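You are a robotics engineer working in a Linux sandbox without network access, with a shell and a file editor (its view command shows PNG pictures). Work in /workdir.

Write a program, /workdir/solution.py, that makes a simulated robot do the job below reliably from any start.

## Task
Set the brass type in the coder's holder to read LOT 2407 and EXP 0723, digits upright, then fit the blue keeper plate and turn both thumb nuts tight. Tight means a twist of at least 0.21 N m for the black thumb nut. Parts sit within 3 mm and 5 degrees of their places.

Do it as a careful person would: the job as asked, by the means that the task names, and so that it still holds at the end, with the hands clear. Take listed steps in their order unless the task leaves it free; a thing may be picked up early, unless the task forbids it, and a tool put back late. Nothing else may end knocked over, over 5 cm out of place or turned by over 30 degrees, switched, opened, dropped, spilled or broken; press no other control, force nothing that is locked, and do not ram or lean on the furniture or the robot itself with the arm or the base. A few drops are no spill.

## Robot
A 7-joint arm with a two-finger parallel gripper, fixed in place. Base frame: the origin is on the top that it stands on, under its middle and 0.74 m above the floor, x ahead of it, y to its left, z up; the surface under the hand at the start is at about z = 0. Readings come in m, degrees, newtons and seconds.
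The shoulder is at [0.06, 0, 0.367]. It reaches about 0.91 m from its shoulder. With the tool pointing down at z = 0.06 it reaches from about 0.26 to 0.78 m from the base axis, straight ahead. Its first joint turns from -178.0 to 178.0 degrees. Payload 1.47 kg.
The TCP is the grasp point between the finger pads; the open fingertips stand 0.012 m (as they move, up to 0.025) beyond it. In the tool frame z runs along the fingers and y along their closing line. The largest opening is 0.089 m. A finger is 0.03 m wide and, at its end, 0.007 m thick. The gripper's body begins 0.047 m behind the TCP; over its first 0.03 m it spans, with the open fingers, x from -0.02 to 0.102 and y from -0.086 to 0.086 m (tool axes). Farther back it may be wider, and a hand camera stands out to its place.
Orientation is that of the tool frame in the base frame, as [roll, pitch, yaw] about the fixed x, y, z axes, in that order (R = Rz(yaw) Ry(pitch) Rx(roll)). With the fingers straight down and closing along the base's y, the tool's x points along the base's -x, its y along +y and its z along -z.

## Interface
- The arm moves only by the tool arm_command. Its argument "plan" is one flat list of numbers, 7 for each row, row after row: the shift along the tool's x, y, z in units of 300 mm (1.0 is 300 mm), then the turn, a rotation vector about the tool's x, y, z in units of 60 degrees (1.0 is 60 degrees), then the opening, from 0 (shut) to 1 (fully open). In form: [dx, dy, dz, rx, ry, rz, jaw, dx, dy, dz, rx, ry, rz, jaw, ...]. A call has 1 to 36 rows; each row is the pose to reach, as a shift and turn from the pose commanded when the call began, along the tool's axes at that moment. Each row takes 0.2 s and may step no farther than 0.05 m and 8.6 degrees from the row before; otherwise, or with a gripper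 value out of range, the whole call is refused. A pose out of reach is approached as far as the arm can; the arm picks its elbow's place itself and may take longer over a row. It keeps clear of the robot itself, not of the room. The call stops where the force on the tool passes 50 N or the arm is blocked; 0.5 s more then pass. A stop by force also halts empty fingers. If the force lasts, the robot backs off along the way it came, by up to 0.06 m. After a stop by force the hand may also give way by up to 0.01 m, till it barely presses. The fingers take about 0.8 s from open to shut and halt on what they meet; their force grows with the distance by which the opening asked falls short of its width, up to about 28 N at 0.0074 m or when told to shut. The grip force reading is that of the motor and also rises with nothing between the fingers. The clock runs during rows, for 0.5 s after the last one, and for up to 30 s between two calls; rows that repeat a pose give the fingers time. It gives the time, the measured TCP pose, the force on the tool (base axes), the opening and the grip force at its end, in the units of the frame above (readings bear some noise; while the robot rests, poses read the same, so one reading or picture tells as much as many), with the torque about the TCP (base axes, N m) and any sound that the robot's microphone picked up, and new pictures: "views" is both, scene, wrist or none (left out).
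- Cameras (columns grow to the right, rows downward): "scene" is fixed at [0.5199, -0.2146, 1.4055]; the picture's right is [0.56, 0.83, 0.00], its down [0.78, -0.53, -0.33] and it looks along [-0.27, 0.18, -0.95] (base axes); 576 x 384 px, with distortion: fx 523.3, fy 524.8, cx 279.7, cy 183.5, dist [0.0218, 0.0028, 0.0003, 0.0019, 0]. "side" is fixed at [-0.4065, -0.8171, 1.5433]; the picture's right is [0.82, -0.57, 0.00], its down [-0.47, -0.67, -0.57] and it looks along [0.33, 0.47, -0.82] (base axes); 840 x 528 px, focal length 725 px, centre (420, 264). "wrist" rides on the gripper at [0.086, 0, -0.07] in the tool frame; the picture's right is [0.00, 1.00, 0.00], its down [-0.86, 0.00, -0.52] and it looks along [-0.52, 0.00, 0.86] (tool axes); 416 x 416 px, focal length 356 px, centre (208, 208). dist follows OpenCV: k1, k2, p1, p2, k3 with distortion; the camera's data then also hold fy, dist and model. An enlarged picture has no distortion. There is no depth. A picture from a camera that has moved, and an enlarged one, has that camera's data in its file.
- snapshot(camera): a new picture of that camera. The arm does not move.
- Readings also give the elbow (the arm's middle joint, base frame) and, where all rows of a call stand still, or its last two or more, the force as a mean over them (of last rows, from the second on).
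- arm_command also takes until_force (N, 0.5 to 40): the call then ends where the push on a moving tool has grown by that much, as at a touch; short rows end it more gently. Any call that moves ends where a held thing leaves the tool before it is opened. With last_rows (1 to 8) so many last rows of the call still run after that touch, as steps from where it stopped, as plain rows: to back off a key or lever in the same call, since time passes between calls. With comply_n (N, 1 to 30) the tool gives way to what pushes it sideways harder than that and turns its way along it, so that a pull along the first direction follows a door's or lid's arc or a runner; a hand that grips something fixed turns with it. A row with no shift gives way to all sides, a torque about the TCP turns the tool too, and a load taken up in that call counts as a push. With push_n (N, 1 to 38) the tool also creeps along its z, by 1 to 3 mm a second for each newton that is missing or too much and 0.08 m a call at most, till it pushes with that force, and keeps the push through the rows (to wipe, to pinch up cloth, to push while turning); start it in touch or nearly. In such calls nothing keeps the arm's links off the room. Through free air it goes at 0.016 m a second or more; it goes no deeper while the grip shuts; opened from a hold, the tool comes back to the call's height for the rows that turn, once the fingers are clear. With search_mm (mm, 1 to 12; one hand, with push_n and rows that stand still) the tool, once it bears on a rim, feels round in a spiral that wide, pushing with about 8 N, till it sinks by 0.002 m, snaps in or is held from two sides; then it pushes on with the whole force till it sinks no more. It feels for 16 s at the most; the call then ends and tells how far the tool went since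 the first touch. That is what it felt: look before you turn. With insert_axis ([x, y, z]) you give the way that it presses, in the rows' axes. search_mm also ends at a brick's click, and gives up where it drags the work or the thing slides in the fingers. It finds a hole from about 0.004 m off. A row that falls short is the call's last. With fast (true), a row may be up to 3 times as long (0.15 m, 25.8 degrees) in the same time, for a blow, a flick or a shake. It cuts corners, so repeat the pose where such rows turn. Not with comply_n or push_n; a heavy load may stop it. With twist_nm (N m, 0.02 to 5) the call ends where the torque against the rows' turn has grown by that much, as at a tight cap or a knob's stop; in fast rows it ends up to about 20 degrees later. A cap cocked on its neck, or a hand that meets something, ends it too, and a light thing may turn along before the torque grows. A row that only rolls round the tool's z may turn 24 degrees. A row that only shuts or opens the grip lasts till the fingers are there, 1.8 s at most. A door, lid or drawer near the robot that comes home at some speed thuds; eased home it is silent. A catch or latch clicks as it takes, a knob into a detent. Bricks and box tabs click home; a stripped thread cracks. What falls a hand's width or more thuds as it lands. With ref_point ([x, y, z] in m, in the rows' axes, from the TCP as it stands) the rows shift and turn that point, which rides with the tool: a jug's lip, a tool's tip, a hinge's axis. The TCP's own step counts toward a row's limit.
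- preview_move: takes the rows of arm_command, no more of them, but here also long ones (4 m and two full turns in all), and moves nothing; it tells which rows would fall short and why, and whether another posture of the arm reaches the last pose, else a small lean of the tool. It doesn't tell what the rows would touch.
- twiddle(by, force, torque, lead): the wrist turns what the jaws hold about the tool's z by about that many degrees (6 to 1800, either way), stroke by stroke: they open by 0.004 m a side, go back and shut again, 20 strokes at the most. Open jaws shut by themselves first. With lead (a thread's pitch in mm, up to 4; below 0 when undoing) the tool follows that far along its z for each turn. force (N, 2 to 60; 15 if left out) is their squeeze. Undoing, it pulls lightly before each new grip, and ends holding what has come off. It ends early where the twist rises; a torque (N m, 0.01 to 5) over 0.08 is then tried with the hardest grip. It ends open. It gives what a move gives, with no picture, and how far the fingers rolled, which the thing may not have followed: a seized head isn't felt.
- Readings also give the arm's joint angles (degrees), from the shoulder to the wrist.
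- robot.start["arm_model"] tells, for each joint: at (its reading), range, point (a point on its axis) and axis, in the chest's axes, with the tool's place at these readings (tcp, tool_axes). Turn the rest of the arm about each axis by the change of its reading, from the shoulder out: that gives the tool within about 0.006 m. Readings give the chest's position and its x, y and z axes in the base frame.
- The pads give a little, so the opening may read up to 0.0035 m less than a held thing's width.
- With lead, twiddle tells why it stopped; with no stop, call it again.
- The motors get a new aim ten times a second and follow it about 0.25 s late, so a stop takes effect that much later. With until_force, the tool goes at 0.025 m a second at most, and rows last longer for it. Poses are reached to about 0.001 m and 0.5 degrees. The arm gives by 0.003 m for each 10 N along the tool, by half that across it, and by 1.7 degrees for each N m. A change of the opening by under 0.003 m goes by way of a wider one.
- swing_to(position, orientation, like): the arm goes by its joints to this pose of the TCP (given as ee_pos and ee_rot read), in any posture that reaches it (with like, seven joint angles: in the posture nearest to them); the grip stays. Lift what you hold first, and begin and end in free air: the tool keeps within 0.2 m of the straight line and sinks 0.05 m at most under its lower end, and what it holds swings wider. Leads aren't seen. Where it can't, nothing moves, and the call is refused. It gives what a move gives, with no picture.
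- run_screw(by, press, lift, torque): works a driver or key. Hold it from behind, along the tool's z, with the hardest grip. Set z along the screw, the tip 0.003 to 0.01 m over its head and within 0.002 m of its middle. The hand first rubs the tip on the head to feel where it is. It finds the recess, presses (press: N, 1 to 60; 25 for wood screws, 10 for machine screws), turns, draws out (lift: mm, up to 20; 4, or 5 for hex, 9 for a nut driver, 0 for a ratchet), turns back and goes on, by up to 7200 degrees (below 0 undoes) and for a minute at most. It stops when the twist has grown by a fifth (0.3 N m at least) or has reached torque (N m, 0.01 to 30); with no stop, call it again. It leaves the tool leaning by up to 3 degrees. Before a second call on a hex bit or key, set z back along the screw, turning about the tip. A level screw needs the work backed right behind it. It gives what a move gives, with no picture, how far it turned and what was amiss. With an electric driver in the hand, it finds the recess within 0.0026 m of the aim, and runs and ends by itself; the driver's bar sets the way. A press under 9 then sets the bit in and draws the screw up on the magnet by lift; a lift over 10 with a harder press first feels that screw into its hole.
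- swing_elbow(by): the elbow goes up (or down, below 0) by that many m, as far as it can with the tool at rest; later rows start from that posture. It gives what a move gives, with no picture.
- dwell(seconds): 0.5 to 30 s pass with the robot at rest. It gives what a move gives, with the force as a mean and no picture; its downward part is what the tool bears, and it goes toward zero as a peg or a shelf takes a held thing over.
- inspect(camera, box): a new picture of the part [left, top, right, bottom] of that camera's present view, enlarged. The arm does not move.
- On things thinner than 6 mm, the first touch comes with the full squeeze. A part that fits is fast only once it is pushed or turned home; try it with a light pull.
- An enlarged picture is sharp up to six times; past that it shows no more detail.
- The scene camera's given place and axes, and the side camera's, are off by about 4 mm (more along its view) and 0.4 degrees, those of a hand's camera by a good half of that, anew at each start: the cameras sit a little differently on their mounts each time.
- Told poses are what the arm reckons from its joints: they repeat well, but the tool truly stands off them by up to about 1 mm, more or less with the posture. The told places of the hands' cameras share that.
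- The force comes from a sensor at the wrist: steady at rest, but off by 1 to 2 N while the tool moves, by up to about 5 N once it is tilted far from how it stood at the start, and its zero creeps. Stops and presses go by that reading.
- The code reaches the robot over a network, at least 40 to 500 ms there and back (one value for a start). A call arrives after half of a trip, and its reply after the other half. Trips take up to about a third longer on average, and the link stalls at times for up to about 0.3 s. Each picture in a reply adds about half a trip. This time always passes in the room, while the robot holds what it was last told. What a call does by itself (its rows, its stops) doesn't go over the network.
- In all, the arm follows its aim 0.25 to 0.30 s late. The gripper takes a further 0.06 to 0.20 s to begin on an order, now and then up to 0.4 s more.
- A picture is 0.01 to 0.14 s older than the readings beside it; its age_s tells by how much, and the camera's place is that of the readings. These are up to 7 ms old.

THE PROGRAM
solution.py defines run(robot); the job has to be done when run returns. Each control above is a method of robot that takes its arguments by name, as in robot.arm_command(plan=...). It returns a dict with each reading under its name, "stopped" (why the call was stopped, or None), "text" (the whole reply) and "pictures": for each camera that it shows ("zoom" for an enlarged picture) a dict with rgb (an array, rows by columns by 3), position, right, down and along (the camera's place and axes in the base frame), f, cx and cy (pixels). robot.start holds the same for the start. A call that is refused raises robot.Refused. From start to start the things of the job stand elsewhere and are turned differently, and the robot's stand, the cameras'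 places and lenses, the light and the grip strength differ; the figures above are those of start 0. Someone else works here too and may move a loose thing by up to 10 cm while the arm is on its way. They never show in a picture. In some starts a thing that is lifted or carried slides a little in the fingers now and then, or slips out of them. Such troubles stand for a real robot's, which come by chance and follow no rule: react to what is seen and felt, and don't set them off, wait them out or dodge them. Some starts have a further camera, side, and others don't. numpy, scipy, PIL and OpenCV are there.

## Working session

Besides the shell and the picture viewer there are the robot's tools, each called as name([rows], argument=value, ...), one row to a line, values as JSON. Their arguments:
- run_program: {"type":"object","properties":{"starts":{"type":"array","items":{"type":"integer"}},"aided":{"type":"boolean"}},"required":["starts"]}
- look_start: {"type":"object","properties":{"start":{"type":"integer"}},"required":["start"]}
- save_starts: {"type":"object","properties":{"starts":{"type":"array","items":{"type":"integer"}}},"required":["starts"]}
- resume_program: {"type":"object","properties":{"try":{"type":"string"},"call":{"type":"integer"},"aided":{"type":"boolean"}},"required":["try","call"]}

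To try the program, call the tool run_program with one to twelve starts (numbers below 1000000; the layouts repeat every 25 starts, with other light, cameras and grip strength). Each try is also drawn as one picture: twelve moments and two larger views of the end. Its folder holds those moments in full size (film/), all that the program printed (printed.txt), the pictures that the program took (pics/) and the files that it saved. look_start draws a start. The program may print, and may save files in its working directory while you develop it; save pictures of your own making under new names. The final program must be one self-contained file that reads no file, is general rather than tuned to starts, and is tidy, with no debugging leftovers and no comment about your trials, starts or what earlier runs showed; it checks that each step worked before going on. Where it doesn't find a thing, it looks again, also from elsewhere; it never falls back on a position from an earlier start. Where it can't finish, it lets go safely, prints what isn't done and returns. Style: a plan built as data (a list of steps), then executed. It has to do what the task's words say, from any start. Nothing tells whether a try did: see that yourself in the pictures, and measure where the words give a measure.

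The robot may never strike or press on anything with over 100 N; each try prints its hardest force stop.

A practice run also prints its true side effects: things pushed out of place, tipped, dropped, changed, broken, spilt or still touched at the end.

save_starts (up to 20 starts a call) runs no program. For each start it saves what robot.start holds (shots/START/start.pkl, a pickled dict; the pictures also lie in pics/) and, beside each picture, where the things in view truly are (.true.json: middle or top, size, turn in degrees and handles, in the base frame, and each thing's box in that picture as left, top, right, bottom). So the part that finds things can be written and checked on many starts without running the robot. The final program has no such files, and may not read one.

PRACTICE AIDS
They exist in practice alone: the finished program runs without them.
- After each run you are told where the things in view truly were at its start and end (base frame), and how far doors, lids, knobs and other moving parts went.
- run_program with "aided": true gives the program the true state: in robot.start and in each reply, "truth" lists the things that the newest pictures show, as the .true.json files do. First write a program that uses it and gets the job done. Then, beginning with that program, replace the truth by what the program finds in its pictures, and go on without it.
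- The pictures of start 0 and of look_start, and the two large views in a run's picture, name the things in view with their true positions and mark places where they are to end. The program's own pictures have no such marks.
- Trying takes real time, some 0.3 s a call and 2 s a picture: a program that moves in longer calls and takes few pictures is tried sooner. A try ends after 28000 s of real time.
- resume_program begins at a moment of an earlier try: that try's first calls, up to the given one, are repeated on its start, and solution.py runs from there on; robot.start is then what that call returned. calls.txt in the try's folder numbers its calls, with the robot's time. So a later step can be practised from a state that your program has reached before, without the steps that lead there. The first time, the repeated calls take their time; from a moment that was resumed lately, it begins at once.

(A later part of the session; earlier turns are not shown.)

```bash
cd /workdir && cat src/i_cell.py
```

```text
# ------------------------------------------------------------------ planning among the things

HOVER, SPARE_OPENING, TIGHT_GAP, TRAVEL_GAP = 0.07, 0.013, 0.0015, 0.018
TALLEST_THING, TALLEST_PART, STROKE = 0.32, 0.042, 130
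JOINT_WEIGHTS = np.array([1, 1, 1, 1, 0.6, 0.6, 0.3])
DETOUR_MEAN, DETOUR_SPREAD = np.array([(0, -25, 0, -25, 0, 0, 0), (20, 15, 20, 15, 25, 25, 40)])
NOTHING = np.zeros((0, 4, 4))
Reach = namedtuple("Reach", "frame tool hover joints")
Move = namedtuple("Move", "grasp taking aside")


def raised(frame, height):
    return shift(z=height) @ frame


def swept(frames, boxes):
    return np.concatenate([moved(frame, boxes) for frame in frames])


def joint_span(a, b):
    return np.abs((a - b) * JOINT_WEIGHTS).max(-1)


class Cell:
    """What is known of the bench, and moves that keep clear of it."""

    def __init__(self, arm):
        self.arm, self.model = arm, arm.model
        self.things = []
        self.held, self.grasp = None, None
        self.random = np.random.default_rng(0)

    def all(self, *kinds):
        return [thing for thing in self.things if thing.kind in kinds]

    def loose(self, *kinds):
        return [thing for thing in self.all(*kinds) if not thing.placed and thing is not self.held]

    def boxes(self, things):
        return np.concatenate([NOTHING] + [thing.boxes for thing in things if thing is not self.held])

    @property
    def holder(self):
        return self.all("holder")[0].frame

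    @property
    def screens(self):
        return np.concatenate([STAND, self.boxes(self.all("leaflet"))])

    @property
    def in_hand(self):
        """The pose of the held thing in the tool frame."""
        return inverse(self.grasp.tool)

    @property
    def load(self):
        return moved(self.in_hand, SHAPES[self.held.kind]) if self.held else NOTHING

    def furniture(self):
        return np.concatenate([grown(STAND, 0.001), COLUMN, grown(self.boxes(self.all("leaflet", "wall")), 0.006)])

    def obstacles(self, but=None):
        return np.concatenate([BENCH, self.furniture(), self.boxes(thing for thing in self.things if thing is not but)])

    def on_bench(self, point, margin=0.0):
        local = apply(inverse(self.holder), point)
        return abs(local[0]) < 0.65 - margin and abs(local[1]) < 0.39 - margin

    def level_at(self, point, kinds=("holder", "tray", "plate")):
        """The height of the bench, or of what stands on it, under a point."""
        bases = np.concatenate([BENCH, *(thing.boxes[:BASE_BOXES[thing.kind]] for thing in self.all(*kinds)
                                         if thing is not self.held)])
        return 0.2 - ray_depths(np.append(point[:2], 0.2), -UP[None], bases)[0]

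    def arm_gaps(self, joints):
        """The gap between the arm's links and the furniture, for each row of joint angles."""
        _, middles, radii = self.model.balls(joints)
        outer = np.concatenate([BENCH, self.boxes(self.all("leaflet", "wall")), STAND[1:2]])
        gaps = point_gaps(middles.reshape(-1, 3), outer).min(1).reshape(len(middles), -1) - radii
        own = point_gaps(middles[:, 5:].reshape(-1, 3), np.concatenate([STAND, COLUMN])).min(1)
        return np.minimum(gaps.min(1), (own.reshape(len(middles), -1) - radii[5:]).min(1))

    def room(self, joints):
        """The gap round the arm, the hand and its load, for each row of joint angles.

        Low down there may be things that have not been seen yet.
        """
        tools = self.model.forward(joints)[0]
        hand = swept(tools, np.concatenate([hand_boxes(self.arm.width), self.load]))
        above = corners(hand)[..., 2].min(1) - (TALLEST_PART if self.all("leaflet") else TALLEST_THING)
        gaps = np.minimum(box_gaps(hand, self.obstacles(), 0.03), np.maximum(above, above / 10))
        return np.minimum(self.arm_gaps(joints), gaps.reshape(len(tools), -1).min(1))

    def reach(self, thing, frame, grasp, obstacles, seating=False, least=TIGHT_GAP):
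        """How the hand can take or leave a thing at a pose, or None.

        For seating it has to come straight down, and with a nut it needs room for a stroke.
        """
        tool = frame @ grasp.tool
        if np.linalg.norm(apply(tool, -0.27 * UP) - self.model.shoulder) > 0.72:
            return None
        stroke = STROKE if seating and thing.kind == "nut" else 0
        hand = hand_boxes(grasp.width + SPARE_OPENING)
        hand = np.concatenate([hand_boxes(grasp.width)[:4], hand[:4], grown(hand[4:], 0.002)])
        hand = swept([tool @ turn("z", roll) for roll in range(0, stroke + 1, 10)], hand)
        if box_gap(hand, obstacles, 0.005) < least:
            return None
        postures = [joints for joints in self.model.postures([tool])[0]
                    if self.arm_gaps(joints) > 0.003 and joints[6] + stroke < self.model.high[6] - 5]
        body = moved(frame, SHAPES[thing.kind])
        ways = [UP, -tool[:3, 2], unit(UP / 2 - tool[:3, 2] * (1, 1, 0))]
        for way in ways[:1 if seating else 3] if postures else ():
            steps = [pose(way * length) for length in np.linspace(0.01, HOVER, 7)]
            if box_gap(swept(steps, hand), obstacles, 0.005) < least:
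                continue
            if not seating and box_gap(swept(steps[2:], body), obstacles, 0.005) < least:
                continue
            joints, good = postures, True
            for step in steps[::2]:
                joints, fine = self.model.solve(step @ tool, joints, 6)
                good &= fine
            for posture in joints[good]:
                if self.arm_gaps(posture) > 0.003:
                    return Reach(frame, tool, steps[-1] @ tool, posture)
        return None

    def effort(self, joints):
        """How far off a posture is; one with the wrist turned over or near its stop counts as far."""
        return joint_span(joints, self.arm.joints) + abs(joints[4]) + 30 * (abs(joints[6]) > 165)

    def reaches(self, thing, frames, grasp, **options):
        """The ways to take or leave a thing at equally good poses, the easiest first."""
        obstacles = self.obstacles(but=thing)
        found = filter(None, (self.reach(thing, frame, grasp, obstacles, **options) for frame in frames))
        return sorted(found, key=lambda reach: self.effort(reach.joints))

    def route(self, end):
        """Postures that lead to the given one clear of everything, from trees of moves grown at both ends."""
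        ends = np.array([self.arm.joints, end])
        least = np.minimum(self.room(ends), 0.6 * self.room(ends)) - 0.001

        def clear(a, b):
            joints = np.linspace(a, b, int(joint_span(a, b) / 2) + 4)
            wanted = np.minimum(TRAVEL_GAP, (least + 0.0006 * joint_span(joints[:, None], ends)).min(1))
            return all((self.room(joints[k::4]) > wanted[k::4]).all() for k in range(4))

        trees = [[ends[0]]], [[ends[1]]]
        for attempt in range(600):
            tree, other = trees[attempt % 2], trees[1 - attempt % 2]
            if attempt:
                aim = ends[0] + self.random.random() * (ends[1] - ends[0])
                aim += self.random.normal(DETOUR_MEAN, DETOUR_SPREAD) * self.random.uniform(0, 1.5)
                aim = np.clip(aim, self.model.low + 8, self.model.high - 8)
                path = min(tree, key=lambda path: joint_span(path[-1], aim))
                aim = path[-1] + (aim - path[-1]) * min(1, self.random.uniform(8, 40) / joint_span(path[-1], aim))
                if not clear(path[-1], aim):
                    continue
                tree.append(path + [aim])
            rest = min(other, key=lambda path: joint_span(path[-1], tree[-1][-1]))
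            if clear(tree[-1][-1], rest[-1]):
                break
        else:
            raise Setback("there is no clear way for the arm")
        path, route = (tree[-1] + rest[::-1])[::-1 if attempt % 2 else 1], []
        while len(path) > 1:
            far = next(k for k in range(len(path) - 1, 0, -1) if k == 1 or clear(path[0], path[k]))
            route += list(np.linspace(path[0], path[far], int(joint_span(path[0], path[far]) / 55) + 2)[1:])
            path = path[far:]
        return route

    def travel(self, goal, joints):
        """Swing to a pose and posture; a swing that the robot refuses is made in halves."""
        route = self.route(joints)
        while route:
            try:
                if not self.arm.swing(self.model.forward(route[0])[0][0] if route[1:] else goal, route[0]):
                    raise Setback("the arm was stopped on its way")
                route.pop(0)
            except Refusal:
                if joint_span(route[0], self.arm.joints) < 6 or len(route) > 30:
                    raise
                route.insert(0, (route[0] + self.arm.joints) / 2)

    def look_at(self, point, distances=(0.38, 0.28, 0.5), slants=(10, 25, 40, -10, -30), yaws=range(0, 360, 20)):
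        """Bring the camera to a clear view of a point, slanted from upright; tells whether it could."""
        lean = np.degrees(np.arccos(self.arm.mount[2, 2]))
        views = list(itertools.product(slants, yaws))
        for distance in distances:
            aim = pose(-apply(self.arm.mount, distance * UP))
            tools = [flat(*point, yaw) @ turn("x", 180) @ turn("y", lean - slant) @ aim for slant, yaw in views]
            options = [(abs(slant) + self.effort(joints) / 4, tool, joints)
                       for (slant, _), tool, group in zip(views, tools, self.model.postures(tools)) for joints in group]
            for _, tool, joints in sorted(options, key=lambda option: option[0]):
                if self.room(joints) > 0.025 and self.arm.view_from(tool, grown(self.screens, 0.012)).shows(point)[0]:
                    self.travel(tool, joints)
                    return True
        return False

    def free_places(self, thing, rest):
        """Poses for a thing on free, handy parts of the bench: for each of a few places, every turn."""
        radius = np.linalg.norm(corners(np.array(SHAPES[thing.kind]))[..., :2], axis=-1).max()
        ring = np.array([(*(self.model.hub + r * np.array([np.cos(a), np.sin(a)])), 0.03)
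                         for r in np.arange(0.32, 0.61, 0.035) for a in np.radians(np.arange(-100, 101, 5))])
        room = point_gaps(ring, self.obstacles(but=thing)[1:]).min(1) - radius
        room = np.minimum(room, point_gaps(ring + 0.12 * UP, self.furniture()).min(1) - 0.08)
        places = [p for p, gap in zip(ring, room) if gap > 0.035 and self.on_bench(p, radius + 0.07)]
        places.sort(key=lambda place: np.linalg.norm(place - thing.middle))
        return [[resting(thing.kind, rest, (*place[:2], yaw), 0) for yaw in range(0, 360, 30)]
                for place in places[:30:6]]

    def direct_move(self, thing, seats):
        """The best move that takes a thing with a grasp which also serves to seat it, or None."""
        best, least = None, np.inf
        for grasp in GRASPS[thing.kind] if lean_of(thing.frame) < 12 else ():
            takings = grasp.final and grasp.cost < least and self.reaches(thing, thing.ways, grasp)
            seatings = takings and self.reaches(thing, seats, grasp, seating=True)
            if seatings:
                cost = grasp.cost + 0.4 * ((abs(takings[0].joints[4]) > 70) != (abs(seatings[0].joints[4]) > 70))
                best, least = (Move(grasp, takings[0], None), cost) if cost < least else (best, least)
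        return best

    def moves_aside(self, thing, rest):
        """Moves that leave a thing at rest on a free place, those with the most upright hand first."""
        def handy(tool):
            return abs(tool[2, 1]) < 0.2 and lean_of(tool) > 115

        options = [(grasp, [way for way in thing.ways if handy(way @ grasp.tool)])
                   for grasp in GRASPS[thing.kind] if handy(rest @ grasp.tool)]
        options = [(min(lean_of(ways[0] @ grasp.tool), lean_of(rest @ grasp.tool)) // 14, grasp, ways)
                   for grasp, ways in options if ways]
        places = self.free_places(thing, rest)
        for _, grasp, ways in sorted(options, key=lambda option: -option[0]):
            for taking in self.reaches(thing, ways, grasp)[:1]:
                for frames in places:
                    yield from (Move(grasp, taking, reach.frame) for reach in self.reaches(thing, frames, grasp)[:9:2])

    def plan_move(self, thing, seats, most=3):
        """The first of the fewest moves that bring a thing to its seat, or None."""
        move, start = self.direct_move(thing, seats), thing.frame
        rests = [np.eye(4)] + [turn("y", 90) if lean_of(start) > 135 else pose(rotation=start[:3, :3])] * 2
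        for further, rest in enumerate(rests[:most - 1] if move is None else (), 1):
            for move in itertools.islice(self.moves_aside(thing, rest), 15):
                thing.frame = move.aside
                leads_on = self.plan_move(thing, seats, further)
                thing.frame = start
                if leads_on:
                    return move
            move = None
        return move
```

```bash
cd /workdir && cat src/j_eyes.py
```

```text
# ------------------------------------------------------------------ looking

TOURS = [(0.26, 20), (0.36, 28), (0.3, 5)]
PATTERNS = {"holder": HOLDER_PATTERN, "leaflet": LEAFLET_PATTERN, "tray": TRAY_PATTERN, "plate": PLATE_PATTERN}
GOOD_MATCH = 0.68
POCKET_ROWS = np.array([box((-0.036, 0.036), (y - 0.011, y + 0.011), (0, BLOCK_TOP)) for y in (-ROW_OFFSET, ROW_OFFSET)])
ROW_NAMES = np.array([(x, side * y, BLOCK_TOP) for x in np.arange(-0.062, -0.042, 0.001)
                      for y in (0.021, 0.024, 0.027) for side in (-1, 1)])


class Eyes:
    """Finds and measures things with the wrist camera, and keeps the cell's list of them true."""

    def __init__(self, cell):
        self.cell, self.arm = cell, cell.arm
        self.last_seen = []

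    def shoot(self, point=None, span=None):
        return self.arm.shoot(self.cell.screens, point, span)

    def tour(self, radius, tilt):
        """Go round the base high above the bench, pausing at each view."""
        way = -1 if self.arm.tool[1, 3] > 0 else 1
        for azimuth in way * np.arange(-90, 91, 30):
            tool = (flat(*self.cell.model.hub, 0, azimuth) @ flat(radius, 0, 0.62, 194)
                    @ turn("x", 180) @ turn("y", tilt) @ pose(-self.arm.mount[:3, 3]))
            for joints in self.cell.model.postures([tool])[0][:1]:
                with contextlib.suppress(Setback):
                    self.cell.travel(tool, joints)
                    yield

    def survey(self):
        """Find the holder and all that stands round it."""
        cell, pictures = self.cell, []
        cell.things = []
        self.arm.slide(raised(self.arm.tool, max(0, 0.4 - self.arm.tool[2, 3])), stride=0.04)
        for radius, tilt in TOURS:
            pictures += [self.shoot() for _ in self.tour(radius, tilt)]
            (match, leaflet, _), (other_match, holder, _) = (locate(pictures, PATTERNS[k]) for k in ("leaflet", "holder"))
            if min(match, other_match) > GOOD_MATCH:
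                break
        else:
            raise Setback("the holder and its leaflet were not found")
        if apply(inverse(holder), leaflet[:3, 3])[1] < 0:
            holder = holder @ turn("z", 180)
        cell.things = [Thing("holder", holder), Thing("wall", holder), Thing("leaflet", leaflet)]
        self.calibrate()
        for picture in pictures:
            picture.mount = self.arm.mount
        self.update("leaflet", pictures)
        pictures = [picture.behind(cell.screens) for picture in pictures]
        for kind in ("tray", "plate"):
            self.update(kind, pictures)
        self.visit([spot for picture in pictures for _, spot in self.unexplained(picture)])

    def calibrate(self):
        """Measure the holder, and the camera's true place on the hand, from views all round the pockets."""
        holder, pictures = self.cell.all("holder")[0], []
        middle = apply(holder.frame, BLOCK_TOP * UP)
        views = [((0.36, 0.3), (10, 25, -10), range(0, 360, 20))]
        views += [((0.22, 0.27), (30, 15, 40), range(yaw, yaw + 70, 15)) for yaw in range(0, 360, 90)]
        for view in views:
            with contextlib.suppress(Setback):
                if self.cell.look_at(middle, *view):
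                    pictures.append(self.shoot(middle, 0.14))
        if len(pictures) < 2:
            raise Setback("the holder could not be seen from close by")
        frame, share = fit_edges(pictures, "grey", POCKET_EDGES, holder.frame, (0.004, 0.004, 0.0005, 0.05, 0.05, 2),
                                 (0.005, 0.003, 0.0015, 0.0008, 0.0005), mount_leeway=(0.002,) * 3 + (0.3,) * 3)
        if share < 0.6:
            raise Setback("the pockets do not show where they should")

        def lettering(frame):
            return sum(np.nanstd(sample(p.grey, p.project(apply(frame, ROW_NAMES))[None])) for p in pictures)

        holder.frame = max(frame, frame @ turn("z", 180), key=lettering)
        self.arm.mount = pictures[0].mount

    def update(self, kind, pictures):
        """Note where the pictures show one of the large things, if they do."""
        known = self.cell.all(kind)
        match, frame, _ = locate(pictures, PATTERNS[kind], plausible=lambda frame: self.cell.on_bench(frame[:3, 3]))
        if match > GOOD_MATCH and known:
            known[0].frame = frame
        elif match > GOOD_MATCH:
            self.cell.things.append(Thing(kind, frame))

    def unexplained(self, picture):
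        """Spots on the bench that may be type or nuts and that nothing known accounts for."""
        cell = self.cell
        known = grown(cell.boxes(cell.all("type", "nut", "clutter")), 0.002)
        picture = picture.behind(np.concatenate([known, moved(cell.holder, POCKET_ROWS)]))
        return [(kind, spot) for kind in ("type", "nut") for spot in spots(picture, kind) if cell.on_bench(spot)]

    def scan(self, near=None):
        """Take a close look at whatever is new in the present view, or near a point in it."""
        picture = self.shoot()
        for kind, spot in self.unexplained(picture):
            fresh = all(np.linalg.norm(thing.middle[:2] - spot[:2]) > 0.012 for thing in self.cell.loose("type", "nut"))
            if fresh and picture.shows(spot, 12)[0] and (near is None or np.linalg.norm(spot - near) < 0.13):
                self.examine(kind, spot)
        return picture

    def visit(self, places):
        """Scan each of the places from above."""
        while places:
            place = min(places, key=lambda place: np.linalg.norm(place - self.arm.tool[:3, 3]))
            places = [other for other in places if np.linalg.norm(other - place) > 0.01]
            with contextlib.suppress(Setback):
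                if self.cell.look_at(place):
                    picture = self.scan()
                    places = [other for other in places if not picture.shows(other, 30, grown(picture.screens, 0.01))[0]]

    def standing_type(self, picture, point):
        """The type near a point whose top label can be read."""
        found = []
        for digit, frame in read_labels(picture, point + 0.018 * UP, [UP], (0.003, 0.003, 0.01, 6, 6, 10)):
            label = apply(frame, TYPE_HEIGHT * UP)
            floor = self.cell.level_at(label)
            if abs(frame[2, 3] - floor) < 0.004 and lean_of(frame) < 4:
                frame = flat(*picture.on_plane(picture.project(label), (floor + TYPE_HEIGHT) * UP)[:2], floor, yaw_of(frame))
            if apart(frame, pose(point)) < 0.022 and frame[2, 3] > -0.008:
                found.append(Thing("type", frame, digit))
        return found

    def examine(self, kind, point):
        """Look closely for a piece of type or a nut at a point; notes and returns what is there."""
        cell, level = self.cell, self.cell.level_at(point)
        picture, point = self.shoot(point, 0.075), np.append(point[:2], level + 0.018)
        placed = [thing.frame for thing in cell.all(kind) if thing.placed]
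        seen = self.standing_type(picture, point) if kind == "type" else []
        seen = [thing for thing in seen if all(apart(thing.frame, frame) > 0.007 for frame in placed)]
        if not seen:
            others = [thing for thing in cell.all(kind) if thing.placed or apart(pose(thing.middle), pose(point)) > 0.016]
            frame, overlap = fit_outline(picture.behind(cell.boxes(others)), kind, point, level)
            if overlap > 0.75:
                if kind == "nut" and lean_of(frame) < 12:
                    frame = fit_nut(picture, frame, (0.003, 0.003, 0.0002, 0.1, 0.1, 0.1))[0]
                seen = [Thing(kind, frame)]
            elif overlap > 0.4 and kind == "type":
                seen = [Thing("clutter", shift(*Thing(kind, frame).middle[:2], level))]
        covered = [point[:2]] + [thing.middle[:2] for thing in seen]
        for old in cell.loose(kind, "clutter"):
            if np.linalg.norm(covered - old.middle[:2], axis=1).min() < 0.012:
                cell.things.remove(old)
        cell.things += seen
        return min(seen, key=lambda thing: np.linalg.norm(thing.middle - point), default=None)

    def confirm(self, thing):
        """From close above a loose thing: the thing as it lies now, or None if it has gone."""
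        if thing.kind == "plate":
            frame, share = fit_plate(self.shoot(), thing.frame, (0.005, 0.005, 0.001, 1, 1, 3), (0.008, 0.004, 0.002, 0.001))
            found = thing if share > 0.6 else None
            thing.frame = frame if found else thing.frame
        else:
            found = self.examine(thing.kind, thing.middle)
        if not found or found.kind != thing.kind:
            self.lose(thing, thing.middle)
            return None
        self.scan(near=thing.middle)
        return found

    def lose(self, thing, place):
        self.cell.things = [other for other in self.cell.things if other is not thing]
        self.last_seen.append(np.append(place[:2], 0.018))

    def review(self, place, **view):
        """Look afresh at everything loose round a place."""
        cell = self.cell
        with contextlib.suppress(Setback):
            if cell.look_at(place, **view):
                picture = self.shoot()
                for kind in ("tray", "plate"):
                    if not any(thing.placed for thing in cell.all(kind)):
                        self.update(kind, [picture])
                for thing in cell.loose("type", "nut", "clutter"):
                    if thing in cell.things and np.linalg.norm(thing.middle - place) < 0.12 and picture.shows(thing.middle, 20)[0]:
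                        self.examine("nut" if thing.kind == "nut" else "type", thing.middle)
                self.scan()

    def search(self):
        """Look ever more widely for something that is missing, pausing after each look."""
        yield
        sides = [dict(slants=(30, 45, 15), yaws=range(yaw, yaw + 120, 20)) for yaw in (0, 120, 240)]
        places = self.last_seen[-1:] + [thing.middle for thing in self.cell.loose("type", "clutter") if thing.digit is None]
        for view, place in itertools.product([{}, *sides], places):
            self.review(place, **view)
            yield
        for radius, tilt in TOURS:
            for _ in self.tour(radius, tilt):
                picture = self.shoot()
                if not self.cell.all("plate"):
                    self.update("plate", [picture])
                for kind, spot in self.unexplained(picture):
                    self.examine(kind, spot)
                yield

    def find(self, kind, digit):
        """The loose thing of this kind and digit nearest the holder, or else fallen type that may be it."""
        for _ in self.search():
            things = [thing for thing in self.cell.loose(kind) if thing.digit == digit]
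            things = things or [thing for thing in self.cell.loose(kind) if thing.digit is None and lean_of(thing.frame) > 45]
            if things:
                return min(things, key=lambda thing: apart(thing.frame, self.cell.holder))
        raise Setback(f"no loose {kind} {digit or ''} was found")

    def measure(self, kind, frame, slack=1.0):
        """The true pose of a thing that should be near a pose, in the hand or in its seat, and its digit.

        slack is how far it may lean across the fingers, in degrees.
        """
        if kind == "type":
            label = apply(frame, TYPE_HEIGHT * UP)
            labels = read_labels(self.shoot(label, 0.05), label, [frame[:3, 2]], (0.003, 0.003, 0.003, slack, 6, 5))
            digit, found = min(labels, key=lambda item: apart(item[1], frame), default=(None, None))
            return (found, digit) if labels and apart(found, frame) < 0.012 else (None, None)
        if kind == "plate":
            found, share = fit_plate(self.shoot(), frame, (0.004, 0.004, 0.004, 3, 3, 3), (0.006, 0.003, 0.0015, 0.001))
        else:
            found, share = fit_nut(self.shoot(apply(frame, NUT_HEIGHT * UP), 0.06), frame, (0.003, 0.003, 0.003, 4, 4, 0.1))
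        return found if share > 0.6 else None, None

    def measure_holder(self):
        """Correct the holder's pose for the way that the arm stands now, from its empty pockets."""
        cell, holder = self.cell, self.cell.all("holder")[0]
        filled = [thing for thing in cell.all("type") if thing.placed]
        edges = np.vstack([edges for pocket, edges in zip(POCKETS, np.split(POCKET_EDGES, len(POCKETS)))
                           if all(apart(holder.frame @ pocket, thing.frame) > 0.005 for thing in filled)])
        hiding = grown(np.concatenate([cell.boxes(filled), moved(self.arm.tool, cell.load)]), 0.001)
        picture = self.shoot(apply(holder.frame, edges[:, :3]).mean(0), 0.03 + np.ptp(edges[:, :2], axis=0).max())
        frame, share = fit_edges([picture], "grey", edges, holder.frame, (0.001, 0.001, 0.0003, 0.02, 0.02, 0.1),
                                 (0.0012, 0.0006, 0.0004), hiding)
        if share > 0.6:
            self.move_holder(frame)

    def move_holder(self, frame):
        change = frame @ inverse(self.cell.holder)
        for thing in self.cell.things:
            if thing.placed or thing.kind == "holder":
                thing.frame = change @ thing.frame
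```

```bash
cd /workdir && cat src/k_job.py; cat dev/trace.py dev/mkstate.py dev/s.py dev/x.py
```

```text
# ------------------------------------------------------------------ doing the job

Part = namedtuple("Part", "kind digit seat")
ENTRY = {"type": BLOCK_TOP - POCKET_FLOOR, "plate": POCKET_FLOOR + TYPE_HEIGHT - BLOCK_TOP,
         "nut": STUD_TOP - BLOCK_TOP - PLATE_THICKNESS}
PROBES = [(0, 0), (0, 0)] + [(radius * np.cos(a), radius * np.sin(a)) for radius, count in ((0.0009, 6), (0.0017, 10))
                             for a in np.linspace(0, 2 * np.pi, count, endpoint=False)]
WANTED_TWIST, PROOF_TWIST = 0.36, 0.27


class Job:
    """The actions that the steps of the plan are made of. Each checks its own result."""

    def __init__(self, robot):
        self.arm = Arm(robot)
        self.cell = Cell(self.arm)
        self.eyes = Eyes(self.cell)
        self.way_out = None
        self.fitted = {}

    def seats(self, part):
        return [self.cell.holder @ part.seat @ way for way in SAME_WAYS[part.kind]]

    def check_hold(self):
        """Make sure that the held thing is still between the fingers."""
        cell = self.cell
        if abs(self.arm.width - cell.grasp.width) > 0.0045:
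            thing, cell.held = cell.held, None
            self.eyes.lose(thing, apply(self.arm.tool, cell.in_hand[:3, 3]))
            raise Setback(f"the {thing.kind} is not in the fingers")

    def lower(self, tool, force):
        """Go in from the hover till the tool stands at a pose or touches something; tells how far it fell short."""
        self.arm.slide(tool, stride=0.008, until_force=force)
        return np.linalg.norm(tool[:3, 3] - self.arm.tool[:3, 3])

    def back_out(self):
        if self.way_out is not None:
            self.arm.slide(self.way_out, stride=0.015)
            self.way_out = None

    def release(self):
        self.arm.grip(self.cell.grasp.width + SPARE_OPENING)
        self.cell.held = None

    def take(self, thing, seats):
        """Pick a thing up; gives the move that this begins, or None if a closer look calls for a new plan."""
        arm, cell = self.arm, self.cell
        move = cell.plan_move(thing, seats)
        if not move:
            self.eyes.review(thing.middle)
            raise Setback(f"the {thing.kind} is out of the hand's reach")
        arm.grip(move.grasp.width + SPARE_OPENING)
        cell.travel(move.taking.hover, move.taking.joints)
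        found = self.eyes.confirm(thing)
        if not found or found.digit != thing.digit:
            return None
        frames = [found.frame @ turn("z", yaw_of(inverse(found.frame) @ move.taking.frame))] if found.kind == "nut" else found.ways
        frame = min(frames, key=lambda frame: difference(frame, move.taking.frame)[1])
        reach = cell.reach(found, frame, move.grasp, cell.obstacles(but=found))
        if not reach or np.any(np.greater(difference(reach.hover, arm.tool), (0.015, 12))):
            return None
        self.way_out = reach.hover
        arm.slide(reach.hover)
        arm.slide(nudge_toward(reach.tool, reach.hover, 0.03))
        arm.settle(nudge_toward(reach.tool, reach.hover, 0.03), (0, 0, 0), 0.0006)
        if self.lower(reach.tool, 7) > 0.003:
            raise Setback(f"the hand did not get down to the {thing.kind}")
        arm.grip(0)
        cell.held, cell.grasp = found, move.grasp
        self.check_hold()
        self.back_out()
        self.check_hold()
        return move

    def set_down(self, frames):
        """Leave the held thing on the bench at one of the poses."""
        cell, thing = self.cell, self.cell.held
        for reach in cell.reaches(thing, frames, cell.grasp)[:1]:
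            cell.travel(reach.hover, reach.joints)
            self.way_out = reach.hover
            self.arm.slide(nudge_toward(reach.tool, reach.hover, 0.02))
            self.lower(raised(reach.tool, -0.004), 3)
            self.check_hold()
            self.release()
            thing.frame = reach.frame
            self.back_out()
            self.eyes.confirm(thing)
            return
        raise Setback(f"there is no place to leave the {thing.kind}")

    def fetch(self, part):
        """Get a part into the hand, held so that it can go into its seat."""
        for _ in range(8):
            move = self.take(self.eyes.find(part.kind, part.digit), self.seats(part))
            if move and move.aside is None:
                return
            if move:
                self.set_down([move.aside])
        raise Setback(f"the {part.kind} could not be taken")

    def measure_grasp(self):
        """See how the held thing really sits in the fingers."""
        cell = self.cell
        frame, digit = self.eyes.measure(cell.held.kind, self.arm.tool @ cell.in_hand, slack=0.3)
        if frame is None or digit != cell.held.digit:
            raise Setback(f"the {cell.held.kind} does not sit in the fingers as it should")
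        cell.grasp = cell.grasp._replace(tool=inverse(frame) @ self.arm.tool)

    def bring(self, part):
        """Carry the held part over its seat; gives the seat as it will lie in it, in the holder's frame."""
        cell = self.cell
        for reach in cell.reaches(cell.held, self.seats(part), cell.grasp, seating=True)[:1]:
            cell.travel(reach.hover, reach.joints)
            self.way_out = reach.hover
            return inverse(cell.holder) @ reach.frame
        raise Setback(f"the {part.kind} cannot be brought to its seat")

    def press_in(self, seat, depth, force):
        """Line the held thing up over a seat and lower it; gives its height above the seat where it stops."""
        arm, cell = self.arm, self.cell
        self.measure_grasp()
        if not cell.reach(cell.held, seat, cell.grasp, cell.obstacles(), seating=True, least=0.0003):
            raise Setback(f"the {cell.held.kind} has slid too far in the fingers")
        entry = raised(seat, ENTRY[cell.held.kind] + 0.003) @ cell.grasp.tool
        arm.slide(entry, stride=0.01)
        arm.settle(entry, cell.in_hand[:3, 3])
        arm.slide(raised(arm.tool, -0.003 - depth), stride=0.002, until_force=force)
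        self.check_hold()
        return (inverse(seat) @ arm.tool @ cell.in_hand)[2, 3]

    def survey(self):
        self.eyes.survey()

    def bring_out(self, *parts):
        """Move hemmed-in type to free places while the holder is still empty."""
        for part in parts:
            for thing in self.cell.loose(part.kind):
                if thing.digit == part.digit and thing in self.cell.things and not self.cell.direct_move(thing, self.seats(part)):
                    move = self.cell.plan_move(thing, self.seats(part)) and self.take(thing, self.seats(part))
                    if move:
                        self.set_down([move.aside])

    def fit(self, part):
        """Put a piece of type or the plate into its seat, feeling round for it if it meets a rim."""
        arm, cell = self.arm, self.cell
        self.fetch(part)
        thing, seat = cell.held, self.bring(part)
        if part.kind == "type":
            self.eyes.measure_holder()
        for x, y in PROBES:
            height = self.press_in(cell.holder @ seat @ shift(x, y), ENTRY[part.kind] + 0.003, 5)
            if height < ENTRY[part.kind] - 0.005:
                break
            arm.slide(raised(arm.tool, ENTRY[part.kind] + 0.005 - height), stride=0.003)
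        else:
            raise Setback(f"the {part.kind} does not go in")
        self.release()
        thing.frame = cell.holder @ seat
        self.back_out()
        self.check_seat(part, thing)

    def check_seat(self, part, thing):
        frame, digit = self.eyes.measure(part.kind, thing.frame)
        if frame is None:
            self.eyes.lose(thing, thing.middle)
            raise Setback(f"the {part.kind} does not show in its seat")
        if digit != part.digit or np.any(np.greater(difference(frame, thing.frame), (0.003, 5))):
            thing.frame, thing.digit = frame, digit
            raise Setback(f"the {part.kind} is not home")
        thing.placed = True

    def start_nut(self, part):
        """Put a nut on its stud and give it the first stroke, about its own axis."""
        arm, cell = self.arm, self.cell
        self.fetch(part)
        thing, seat = cell.held, cell.holder @ self.bring(part)
        height = self.press_in(seat, 0.004, 3)
        if abs(height - ENTRY["nut"]) > 0.003:
            raise Setback("the nut did not meet its stud")
        start = arm.tool @ cell.in_hand
        arm.rows([inverse(arm.tool) @ start @ flat(0, 0, -0.001 * share, -120 * share) @ cell.grasp.tool
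                  for share in np.linspace(0, 1, 17)[1:]])
        self.check_hold()
        self.release()
        thing.frame, thing.placed = raised(seat, ENTRY["nut"] - 0.001), True
        return thing

    def tighten(self, part):
        """Run a nut down its stud and turn it tight."""
        arm, cell = self.arm, self.cell
        nut = self.start_nut(part)
        grasp = next(grasp for grasp in GRASPS["nut"] if grasp.final)
        reach = cell.reaches(nut, self.seats(part), grasp, seating=True)[0]
        seat = reach.frame
        height = ENTRY["nut"] - 0.001
        for _ in range(6):
            tool = raised(seat, height) @ grasp.tool
            arm.slide(tool)
            arm.settle(tool, (0, 0, 0))
            reply = arm.call("twiddle", by=720, lead=THREAD_PITCH_MM, torque=WANTED_TWIST)
            arm.opening = arm.width
            height = (inverse(seat) @ arm.tool @ inverse(grasp.tool))[2, 3]
            self.eyes.measure("nut", raised(seat, height))
            if reply["stopped"]:
                break
        nut.frame = seat
        self.way_out = raised(arm.tool, HOVER)
        self.back_out()
        self.eyes.measure("nut", seat)

    def withdraw(self):
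        self.arm.slide(raised(self.arm.tool, 0.05))

    def recover(self):
        """Come away from a setback with an empty hand."""
        cell = self.cell
        if cell.held:
            with contextlib.suppress(Setback):
                self.check_hold()
        if not cell.held and self.way_out is not None:
            self.arm.grip(max(self.arm.width, cell.grasp.width if cell.grasp else 0) + SPARE_OPENING)
        self.back_out()
        if cell.held:
            self.set_down([frame for frames in cell.free_places(cell.held, np.eye(4)) for frame in frames])


# ------------------------------------------------------------------ the plan

Step = namedtuple("Step", "name action parts")
LOT, EXP = "2407", "0723"
TYPE = [Part("type", digit, pocket) for digit, pocket in zip(LOT + EXP, POCKETS)]
PLATE = Part("plate", None, shift(z=BLOCK_TOP))
NUTS = [Part("nut", None, shift(x, 0, BLOCK_TOP + PLATE_THICKNESS)) for x in (-STUD_OFFSET, STUD_OFFSET)]
TRIES = 5

PLAN = [
    Step("find the holder and the parts", Job.survey, []),
    Step("bring out hemmed-in type", Job.bring_out, TYPE),
    *[Step(f"set the {part.digit} in place {index % 4 + 1} of {('LOT', 'EXP')[index // 4]}", Job.fit, [part])
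      for index, part in enumerate(TYPE)],
    Step("fit the keeper plate", Job.fit, [PLATE]),
    Step("tighten the left thumb nut", Job.tighten, NUTS[:1]),
    Step("tighten the right thumb nut", Job.tighten, NUTS[1:]),
    Step("take the hand clear", Job.withdraw, []),
]


def carry_out(job, step):
    """Try a step till it has worked; tells whether it did."""
    for _ in range(TRIES):
        try:
            job.recover()
            step.action(job, *step.parts)
            return True
        except Setback as setback:
            print(f"Setback ({step.name}): {setback}")
    return False


def run(robot):
    job = Job(robot)
    for index, step in enumerate(PLAN):
        if not carry_out(job, step):
            with contextlib.suppress(Setback):
                job.recover()
            print("Not done:", "; ".join(left.name for left in PLAN[index:]))
            return
    print(f"Done: the holder reads LOT {LOT} and EXP {EXP}, the plate is on and both nuts are tight.")


# ---- TRACE (dev only)
import time as _time, traceback as _tb, pickle as _pk
np.set_printoptions(precision=1, suppress=True, linewidth=200)
_J = {'t': 0, 'pics': [], 'job': None, 'truth': {}}
def _mm(v): return (np.asarray(v) * 1e3).round(1)
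def _f(F): return 'None' if F is None else f"{_mm(F[:3,3])} y{yaw_of(F):.1f} l{lean_of(F):.1f}"
def _rel(A, B):
    D = inverse(A) @ B
    return f"{_mm(D[:3,3])} r{Rotation.from_matrix(D[:3,:3]).as_rotvec(degrees=True).round(1)}"
def _say(*a): print(f"{_J['t']:.0f}s #{_J.get('n',0)}", *a, flush=True)
def _wrap(cls, name, after=None, before=None):
    old = getattr(cls, name)
    def new(self, *a, **k):
        b = before(self, *a, **k) if before else None
        r = old(self, *a, **k)
        if after: after(self, r, b, *a, **k)
        return r
    setattr(cls, name, new)
def _note(s, r, b, *a):
    _J['t'] = r.get('time_s', 0); _J['last'] = r
_wrap(Arm, 'note', _note)
def _call(s, r, b, control, **k):
    extra = [l for l in r['text'].split('\n') if l.split(':')[0] in ('sound', 'sounds', 'heard') or 'short' in l]
    if control == 'twiddle' or (r['stopped'] and 'as much as was asked' not in r['stopped']) or extra:
        _say('CALL', control, r['stopped'], extra, 'F', r['ft_force'], r['torque'], 'w', r['gripper_width'], r.get('fingers rolled'), _f(s.tool))
    if control == 'swing_to':
        d = np.abs(s.joints - k['like']).max()
        if d > 8: _say('swing off by', round(d), np.round(k['like']), s.joints.round())
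_wrap(Arm, 'call', lambda *a, **k: _call(*a, **k))
_ocall = Arm.call
def _call2(s, control, **k):
    _J['n'] = _J.get('n', 0) + 1
    try: return _ocall(s, control, **k)
    except Setback:
        _say('REFUSED', control, s.joints.round(), _f(s.tool), np.round(k.get('like', 0)), _mm(k.get('position', 0))); raise
Arm.call = _call2
def _shoot(s, r, b, *a):
    _J['n'] = _J.get('n', 0) + 1
    _J['pics'].append(dict(rgb=r.rgb.astype(np.uint8), f=r.focal, cx=r.middle[0], cy=r.middle[1], tool=r.tool, mount=r.mount, screens=r.screens, n=_J['n'], width=s.width))
_wrap(Arm, 'shoot', _shoot)
_wrap(Eyes, 'calibrate', lambda s, r, b: _say('calibrated', _f(s.cell.holder), 'mount', _rel(b, s.arm.mount)), lambda s: s.arm.mount)
_wrap(Eyes, 'survey', lambda s, r, b: _say('things', '; '.join(f"{t.kind[0]}{t.digit or ''} {(t.middle[:2]*1e3).round().astype(int)}" + (' lying' if lean_of(t.frame) > 20 else '') for t in s.cell.things), 'pics', len(_J['pics'])))
_wrap(Eyes, 'confirm', lambda s, r, b, t: _say('confirm', t.kind, t.digit, (f'{r.digit} {_rel(b, r.frame)}' if r else 'GONE')), lambda s, t: t.frame)
_wrap(Eyes, 'measure', lambda s, r, b, kind, F, **k: _say('  measure', kind, r[1], _rel(F, r[0]) if r[0] is not None else 'FAILED', 'pic', len(_J['pics']) - 1))
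_wrap(Eyes, 'measure_holder', lambda s, r, b: _say('  holder', _rel(b, s.cell.holder)), lambda s: s.cell.holder)
_wrap(Eyes, 'review', lambda s, r, b, p, **k: _say('review', _mm(p), [(t.kind[0], t.digit, round(lean_of(t.frame))) for t in s.cell.loose('type', 'nut', 'clutter', 'plate') if np.linalg.norm(t.middle - p) < .15]))
_wrap(Job, 'take', lambda s, r, b, t, seats: _say('took', t.kind, t.digit, r and (round(np.degrees(np.arcsin(r.grasp.tool[2, 0]))), 'aside' * (r.aside is not None)), 'w', s.arm.width, 'q5', round(s.arm.joints[4])))
_wrap(Job, 'press_in', lambda s, r, b, seat, *a: _say('  pressed', _rel(seat, s.arm.tool @ s.cell.in_hand), 'F', _J['last']['ft_force'], _J['last']['torque'], 'q5', round(s.arm.joints[4])))
_os = Arm.settle
def _settle(s, goal, point, *a):
    log = []; old = s.slide
    def sl(*a, **k):
        log.append(_mm(apply(s.tool, point) - apply(goal, point))); return old(*a, **k)
    s.slide = sl
    try: _os(s, goal, point, *a)
    finally: del s.slide
    log.append(_mm(apply(s.tool, point) - apply(goal, point)))
    if not a and VERBOSE: _say('  settle', *log, round(difference(goal, s.tool)[1], 1))
Arm.settle = _settle
VERBOSE = True
_oi = Job.__init__
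def _init(s, robot): _oi(s, robot); _J['job'] = s
Job.__init__ = _init
_oc = carry_out
def carry_out(job, step):
    _say('==', step.name)
    _J.setdefault('states', []).append((step.name, _J.get('n', 0), copy.deepcopy(job.cell.things), job.arm.mount))
    return _oc(job, step)
_run = run
def run(robot):
    t0 = _time.time()
    try: _run(robot)
    except Exception: print(_tb.format_exc()[-1500:])
    _say('end; real', round(_time.time() - t0), 'cpu', round(_time.process_time()), 'pics', len(_J['pics']))
    _pk.dump(dict(pics=_J['pics'], states=[(a, n, [vars(t) for t in T], m) for a, n, T, m in _J.get('states', [])]), open('log.pkl', 'wb'))
"mkstate RUN STEPINDEX [CALL]: writes dev/state.py; prints the call to resume at"
import pickle,sys,base64
L=pickle.load(open(f'/workdir/runs/{sys.argv[1]}/log.pkl','rb'));k=int(sys.argv[2])
S=[s for s in L['states']];name,n,T,m=S[k];print(name,'call',n)
T=[{a:(b.tolist() if hasattr(b,'tolist') else b) for a,b in t.items()} for t in T]
open('/workdir/dev/state.py','w').write(f'''
_T={T!r}
def _job(robot):
    r=robot.snapshot(camera="wrist");robot.start["pictures"]=r["pictures"]
    job=_Job(robot);job.arm.mount=np.array({m.tolist()!r});_J["n"]={int(sys.argv[3]) if len(sys.argv)>3 else n}+1
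    for t in _T:
        th=Thing(t["kind"],np.array(t["frame"]),t["digit"]);vars(th).update({{k:v for k,v in t.items() if k!="frame"}});job.cell.things.append(th)
    return job
_Job=Job;Job=_job
PLAN=PLAN[[s.name for s in PLAN].index({name!r}):]
''')
exec(open('/workdir/dev/vis.py').read())
P,S=load(sys.argv[1]);I=[]
for a in sys.argv[2:]:
    I+=[i for i,p in enumerate(P) if p.n==int(a[1:])] if a[0]=='n' else (list(range(*map(int,a.split(':')))) if ':' in a else [int(a)])
show([P[i] for i in I],ncol=min(4,len(I)),h=330 if len(I)>3 else None)

def _xrun(robot):
    global VERBOSE;VERBOSE=False
    job=Job(robot);a,c=job.arm,job.cell;a.opening=0
    th=[t for t in c.loose('type') if t.digit=='7' and t.frame[1,3]>0][0];c.held=th
    seat=c.holder@POCKETS[3];c.grasp=GRASPS['type'][0]._replace(tool=inverse(raised(seat,.07))@a.tool)
    job.measure_grasp();job.eyes.measure_holder();seat=c.holder@POCKETS[3]
    def trial(name,off,f):
        e=raised(seat@shift(off[0]/1e3,off[1]/1e3),.019)@c.grasp.tool
        a.slide(e,stride=.005);a.settle(e,c.in_hand[:3,3],.0004);t0=_J['t'];r0=_mm((inverse(seat)@a.tool@c.in_hand)[:2,3])
        r=f()
        print(name,off,r0,'->',_rel(seat,a.tool@c.in_hand),round(_J['t']-t0,1),'s',r['ft_force'],(r['stopped'] or '')[:60])
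        h=(inverse(seat)@a.tool@c.in_hand)[2,3];a.slide(raised(a.tool,.021-h),stride=.004)
    def A():
        a.slide(raised(a.tool,-.022),stride=.002,until_force=14);return _J['last']
    def B(): return a.rows([np.eye(4)]*12,push_n=8,comply_n=1.5)
    def C(): return a.rows([np.eye(4)]*2,push_n=6,search_mm=2)
    job.eyes.shoot(apply(a.tool@c.in_hand,.02*UP),.07)
    for name,f in (('A',A),('B',B),('C',C)):
        for off in ((0,0),(1.2,0),(-1.2,0),(0,1.2),(0,-1.2)): trial(name,off,f)
        job.measure_grasp()
    job.eyes.shoot(apply(a.tool@c.in_hand,.02*UP),.07)
_run=_xrun
_call=lambda *a,**k:None
```

```bash
cd /workdir && sed -n 1,400p runs/013_start12/printed.txt | cut -c1-220 | awk 'NR>72'; ls runs/013_start12 runs/013_start12/film
```

```text
292s #261   measure type 7 [-0.4 -0.4 -0.2] r[ 0.  -0.   0.2] pic 70
292s #261 == set the 2 in place 3 of EXP
297s #266 confirm type 2 2 [0.2 0.1 0. ] r[0.  0.  0.2]
306s #272 took type 2 (0, '') w 0.014 q5 0
310s #276   holder [-0.1 -0.   0.2] r[-0. -0.  0.]
310s #277   measure type 2 [ 1.2 -0.5 -0.8] r[ 0.  -0.9  0.2] pic 74
318s #286   settle [-0.7  0.4  0.7] [0.3 0.4 0.5] [0.1 0.5 0.1] [-0.3  0.7 -0.2] [ 0.5 -1.   0.1] [-0.4  0.4 -0.3] [-0.1  0.3 -0.2] [-0.2  0.4 -0.2] [ 0.6 -0.6  0.7] 0.6
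320s #287   pressed [ 0.5 -0.4 14.4] r[-0.4 -0.2  0.4] F [-1.0, 0.1, 0.8] [-0.02, -0.04, -0.01] q5 1
321s #289   measure type 2 [-0.5  0.  -0.1] r[-0.   0.4 -0.3] pic 75
323s #291   settle [ 0.3  0.1 -0.1] [ 0.1  0.1 -0.2] 0.4
324s #292   pressed [-0.  -0.3 14.4] r[0.  0.4 0.1] F [-1.0, 0.1, 0.8] [-0.02, -0.02, -0.01] q5 1
325s #294   measure type 2 [ 0.2 -0.   0.1] r[-0.  -0.1  0.1] pic 76
331s #301   settle [-0.1 -0.7  0.8] [0.7 0.9 0.6] [ 0.4 -0.3 -0.2] [-0.1 -0.5 -0.4] [-0.9  0.7  0.2] [ 0.2  0.3 -0.2] [ 0.  -0.2 -0.2] 0.4
333s #302   pressed [-0.4 -0.2 14.6] r[-0.4  0.1  0.2] F [-1.1, 0.0, 1.1] [0.02, -0.07, 0.0] q5 1
334s #304   measure type 2 [-0.1  0.  -0.1] r[ 0.   0.1 -0. ] pic 77
341s #313   settle [ 0.1 -0.3  0.3] [-0.1 -0.4 -0.4] [0.2 0.7 0.7] [-0.3 -0.2 -0.9] [ 0.   0.3 -0.2] [ 1.  -0.8  0.9] [-1.   0.4 -0.5] [ 0.4 -0.2 -0.3] [ 0.4 -0.   0.2] 0.3
343s #314   pressed [ 0.3 -0.5 14.7] r[0.  0.3 0.2] F [-1.1, 0.2, 0.6] [-0.03, -0.07, -0.01] q5 2
344s #316   measure type 2 [-0.1 -0.  -0.1] r[-0.   0.   0.1] pic 78
351s #325   settle [-0.4 -0.4  0.4] [ 1.3 -0.1  0.6] [-0.7  0.2  0.1] [-0.5 -0.5 -0.2] [ 0.9  0.1 -0.2] [-0.8  0.4 -0. ] [-0.5  0.4  0.1] [ 0.5 -1.1 -0.2] [ 0.8 -0.3 -0.2] 0.3
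353s #326   pressed [ 0.3 -0.9 14.3] r[-0.1  0.2 -0.3] F [-1.7, -1.4, 1.5] [-0.07, 0.01, 0.0] q5 2
354s #328   measure type 2 [-0.  0.  0.] r[0. 0. 0.] pic 79
362s #337   settle [ 0.8 -0.1  0. ] [-0.1 -0.7  0.4] [ 0.2  0.5 -0.3] [0.5 0.4 0.5] [-0.5 -0.9  0.2] [0.8 0.4 0.1] [-0.4 -0.5 -0.2] [-0.2  0.8 -0.5] [-0.   0.5  0.1] 0.3
365s #338   pressed [ 0.4 -0.3 -0.5] r[ 0.   0.2 -0.2] F [-0.6, 0.2, 1.1] [-0.04, -0.04, 0.01] q5 2
367s #341   measure type 2 [-0.5 -0.  -0.3] r[ 0.1  0.5 -0.1] pic 80
367s #341 == set the 3 in place 4 of EXP
371s #347 confirm type 3 3 [-0.5 -0.3  0. ] r[ 0.   0.  -0.2]
385s #360 took type 3 (0, '') w 0.014 q5 1
389s #363   holder [ 0.5 -0.3  0.3] r[-0. -0.  0.]
389s #364   measure type 3 [ 0.2 -0.5  0.2] r[-0.  -0.8  0.1] pic 85
398s #373   settle [ 0.5 -1.9  0. ] [-0.1 -0.4  0.7] [-0.  -0.4  0.5] [0.2 0.6 0.2] [0.1 0.4 0. ] [ 0.1 -0.5 -0.4] [ 0.1 -0.4 -0.4] [0.2 0.  0.5] [-0.   0.5  0.3] 0.5
401s #374   pressed [-0.8 -0.4 -0.6] r[-0.1  0.4  0.2] F [-0.8, 0.2, 1.0] [-0.02, -0.09, 0.0] q5 1
404s #377   measure type 3 [-0.7  0.1 -0.4] r[ 0.  -0.1  0. ] pic 86
404s #377 == fit the keeper plate
408s #382 confirm plate None None [-2.7 -1.2  0.2] r[-0.1 -0.5 -0. ]
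416s #388 took plate None (0, '') w 0.012 q5 -1
421s #391   measure plate None [-0.1 -0.2 -0.5] r[ 0.1 -0.1 -0.1] pic 89
430s #400   settle [ 1.1 -0.2  0.5] [ 0.7  0.1 -0.6] [-0.5  0.3  0.6] [ 0.4 -0.  -0.3] [ 0.3  0.1 -0. ] [ 0.1 -0.4  0.4] [ 0.3 -0.2  0.4] [-0.2 -0.2 -0.4] [-1.4  0.1 -0.2] 0.2
433s #401   pressed [ 0.3  0.2 -0.3] r[0.1 0.2 0.2] F [-0.9, 0.0, -1.6] [0.0, -0.12, 0.01] q5 -2
436s #404   measure plate None [-2.6  0.2  0.3] r[-0.5 -2.2  0. ] pic 90
436s #404 == tighten the left thumb nut
440s #407 confirm nut None GONE
440s #407 took nut None None w 0.0424 q5 0
446s #412 confirm nut None None [6.7 8.9 0. ] r[  0.  -0. -50.]
457s #420 took nut None (10, 'aside') w 0.0288 q5 10
466s #427 confirm nut None None [-6.3 -4.9 14.4] r[-28.2  86.8  28.2]
476s #432 confirm nut None None [14.4 -0.6 10. ] r[-69.3 -69.3  69.3]
476s #432 took nut None None w 0.0432 q5 10
481s #436 confirm nut None None [-0.2 -0.1 -0. ] r[-0.  0. 56.]
492s #444 took nut None (0, '') w 0.0292 q5 1
496s #447   measure nut None [ 0.1 -0.4 -0.2] r[0.3 0.5 0. ] pic 101
502s #453   settle [ 0.1 -0.5 -0.7] [ 0.  -0.5 -0.3] [-0.2  0.5  0.6] [-0.4  0.4  0.4] [ 0.6 -0.5  0.3] [ 0.1 -0.1 -0.2] 0.3
504s #454   pressed [0.1 0.4 7.7] r[ 0.3  0.1 -0.2] F [-0.9, 0.3, 0.8] [-0.03, -0.07, 0.0] q5 0
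510s #457   settle [-0.  -0.1 -0.1] 0.3
561s #458 CALL twiddle None [] F [-0.7, -0.1, 0.6] [0.03, -0.07, 0.01] w 0.0444 720.0 [462.  -72.8  74.1] y-65.3 l179.2
561s #459   measure nut None [-1.1 -0.6 -0.2] r[0.3 0.3 0. ] pic 102
567s #467   settle [-0.1  0.4  0.1] [-0.5 -0.6 -0.1] [-0.   0.7 -0.1] [ 0.8 -0.9  0.1] [-0.1  0.5 -0.3] [-0.2 -0.4 -0.1] [ 0.1  0.7 -0.4] [-0.1  0.2 -0.4] 0.3
618s #468 CALL twiddle None [] F [-0.6, -0.3, 0.9] [0.06, -0.06, 0.0] w 0.0444 720.0 [462.1 -72.7  71.5] y-65.2 l179.2
618s #469   measure nut None [-1.1 -0.4 -0.3] r[0.4 0.3 0. ] pic 103
626s #478   settle [-0.6 -0.1  0.9] [ 0.2 -0.8 -0.1] [-0.3  0.9 -0.2] [ 0.4 -0.7 -0.2] [-0.4 -0.2 -0.2] [-0.3  0.6 -0.1] [ 0.8  0.4 -0.2] [ 0.5 -0.5  0.7] [-0.5 -0.2 -0.4] 0.5
674s #479 CALL twiddle the twist at the wrist rose to the torque asked for [] F [-1.0, -0.3, 0.6] [0.06, -0.13, -0.01] w 0.0444 612.0 [461.9 -72.6  68. ] y-92.1 l179.4
674s #480   measure nut None [-1.2 -0.3  1.1] r[0.3 0.3 0. ] pic 104
675s #482   measure nut None [-1.1 -0.2 -0.3] r[0.6 0.1 0. ] pic 105
675s #482 == tighten the right thumb nut
681s #487 confirm nut None None [14.4 -4.7 -1.6] r[ 11.  -89.5 -11. ]
681s #487 took nut None None w 0.0424 q5 -30
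689s #492 confirm nut None None [ 7.9  6.7 -0. ] r[  -0.   -0. -140.]
700s #499 took nut None (0, '') w 0.0296 q5 1
703s #501   measure nut None [ 0.3 -0.4  0.5] r[0.2 0.2 0. ] pic 110
709s #507   settle [ 0.  -0.7  0.3] [-0.5 -0.2  0.1] [-0.1  0.9  0. ] [-0.5  0.3 -0.2] [ 0.2 -0.6 -0.3] [ 0.2  0.1 -0.2] 0.5
710s #508   pressed [-0.8 -0.1  7.6] r[0.4 0.  0.3] F [-1.4, 0.2, 1.1] [0.01, -0.06, -0.01] q5 0
725s #516   settle [ 0.6 -1.  -1. ] [ 0.8 -0.9  0.1] [ 0.   0.7 -0.1] [-0.5 -0.5  0.2] [-0.2  0.4 -0.1] [-0.2 -0.   0.1] 0.2
775s #517 CALL twiddle None [] F [-0.9, 0.2, 0.4] [-0.02, -0.09, 0.0] w 0.0444 720.0 [ 563.5 -174.7   75.4] y-45.5 l179.9
775s #518   measure nut None [-1.  -0.5 -2. ] r[0.1 0.1 0. ] pic 111
781s #525   settle [ 0.1  0.5 -0. ] [0.1 0.5 0.1] [-0.3 -0.5 -0.1] [-0.3 -0.4 -0.1] [ 0.1  0.4 -0. ] [ 0.   0.3 -0. ] [ 0.2  0.1 -0. ] 0.5
832s #526 CALL twiddle None [] F [-0.7, -0.2, 0.5] [0.04, -0.06, 0.0] w 0.0444 720.0 [ 564.1 -174.9   73.5] y-45.0 l178.9
832s #527   measure nut None [-1.1 -0.6 -2.5] r[0.  0.2 0. ] pic 112
839s #536   settle [-0.5  0.5 -0.2] [-0.4  0.3 -0. ] [ 0.7 -0.1  0.3] [-0.3  0.5 -0.1] [ 0.5 -0.8 -0. ] [-0.5  0.6 -0. ] [-0.4  0.5  0.1] [ 0.2 -1.  -0.3] [-0.2  0.4 -0.1] 0.0
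887s #537 CALL twiddle the twist at the wrist rose to the torque asked for [] F [-0.5, 0.0, 0.7] [0.01, -0.04, 0.0] w 0.0444 607.0 [ 563.6 -174.7   71.2] y-66.8 l179.8
887s #538   measure nut None [-1.2 -0.1 -2. ] r[0.5 0.1 0. ] pic 113
889s #540   measure nut None [-0.9  0.2  0. ] r[0.1 0.1 0. ] pic 114
889s #540 == take the hand clear
Done: the holder reads LOT 2407 and EXP 0723, the plate is on and both nuts are tight.
890s #541 end; real 1309 cpu 41 pics 115
runs/013_start12:
calls.txt
film
film.png
log.pkl
pics
printed.txt
solution.py

runs/013_start12/film:
00_0s.png
01_39s.png
02_61s.png
03_98s.png
04_147s.png
05_183s.png
06_254s.png
07_313s.png
08_433s.png
09_673s.png
10_775s.png
11_890s.png
```

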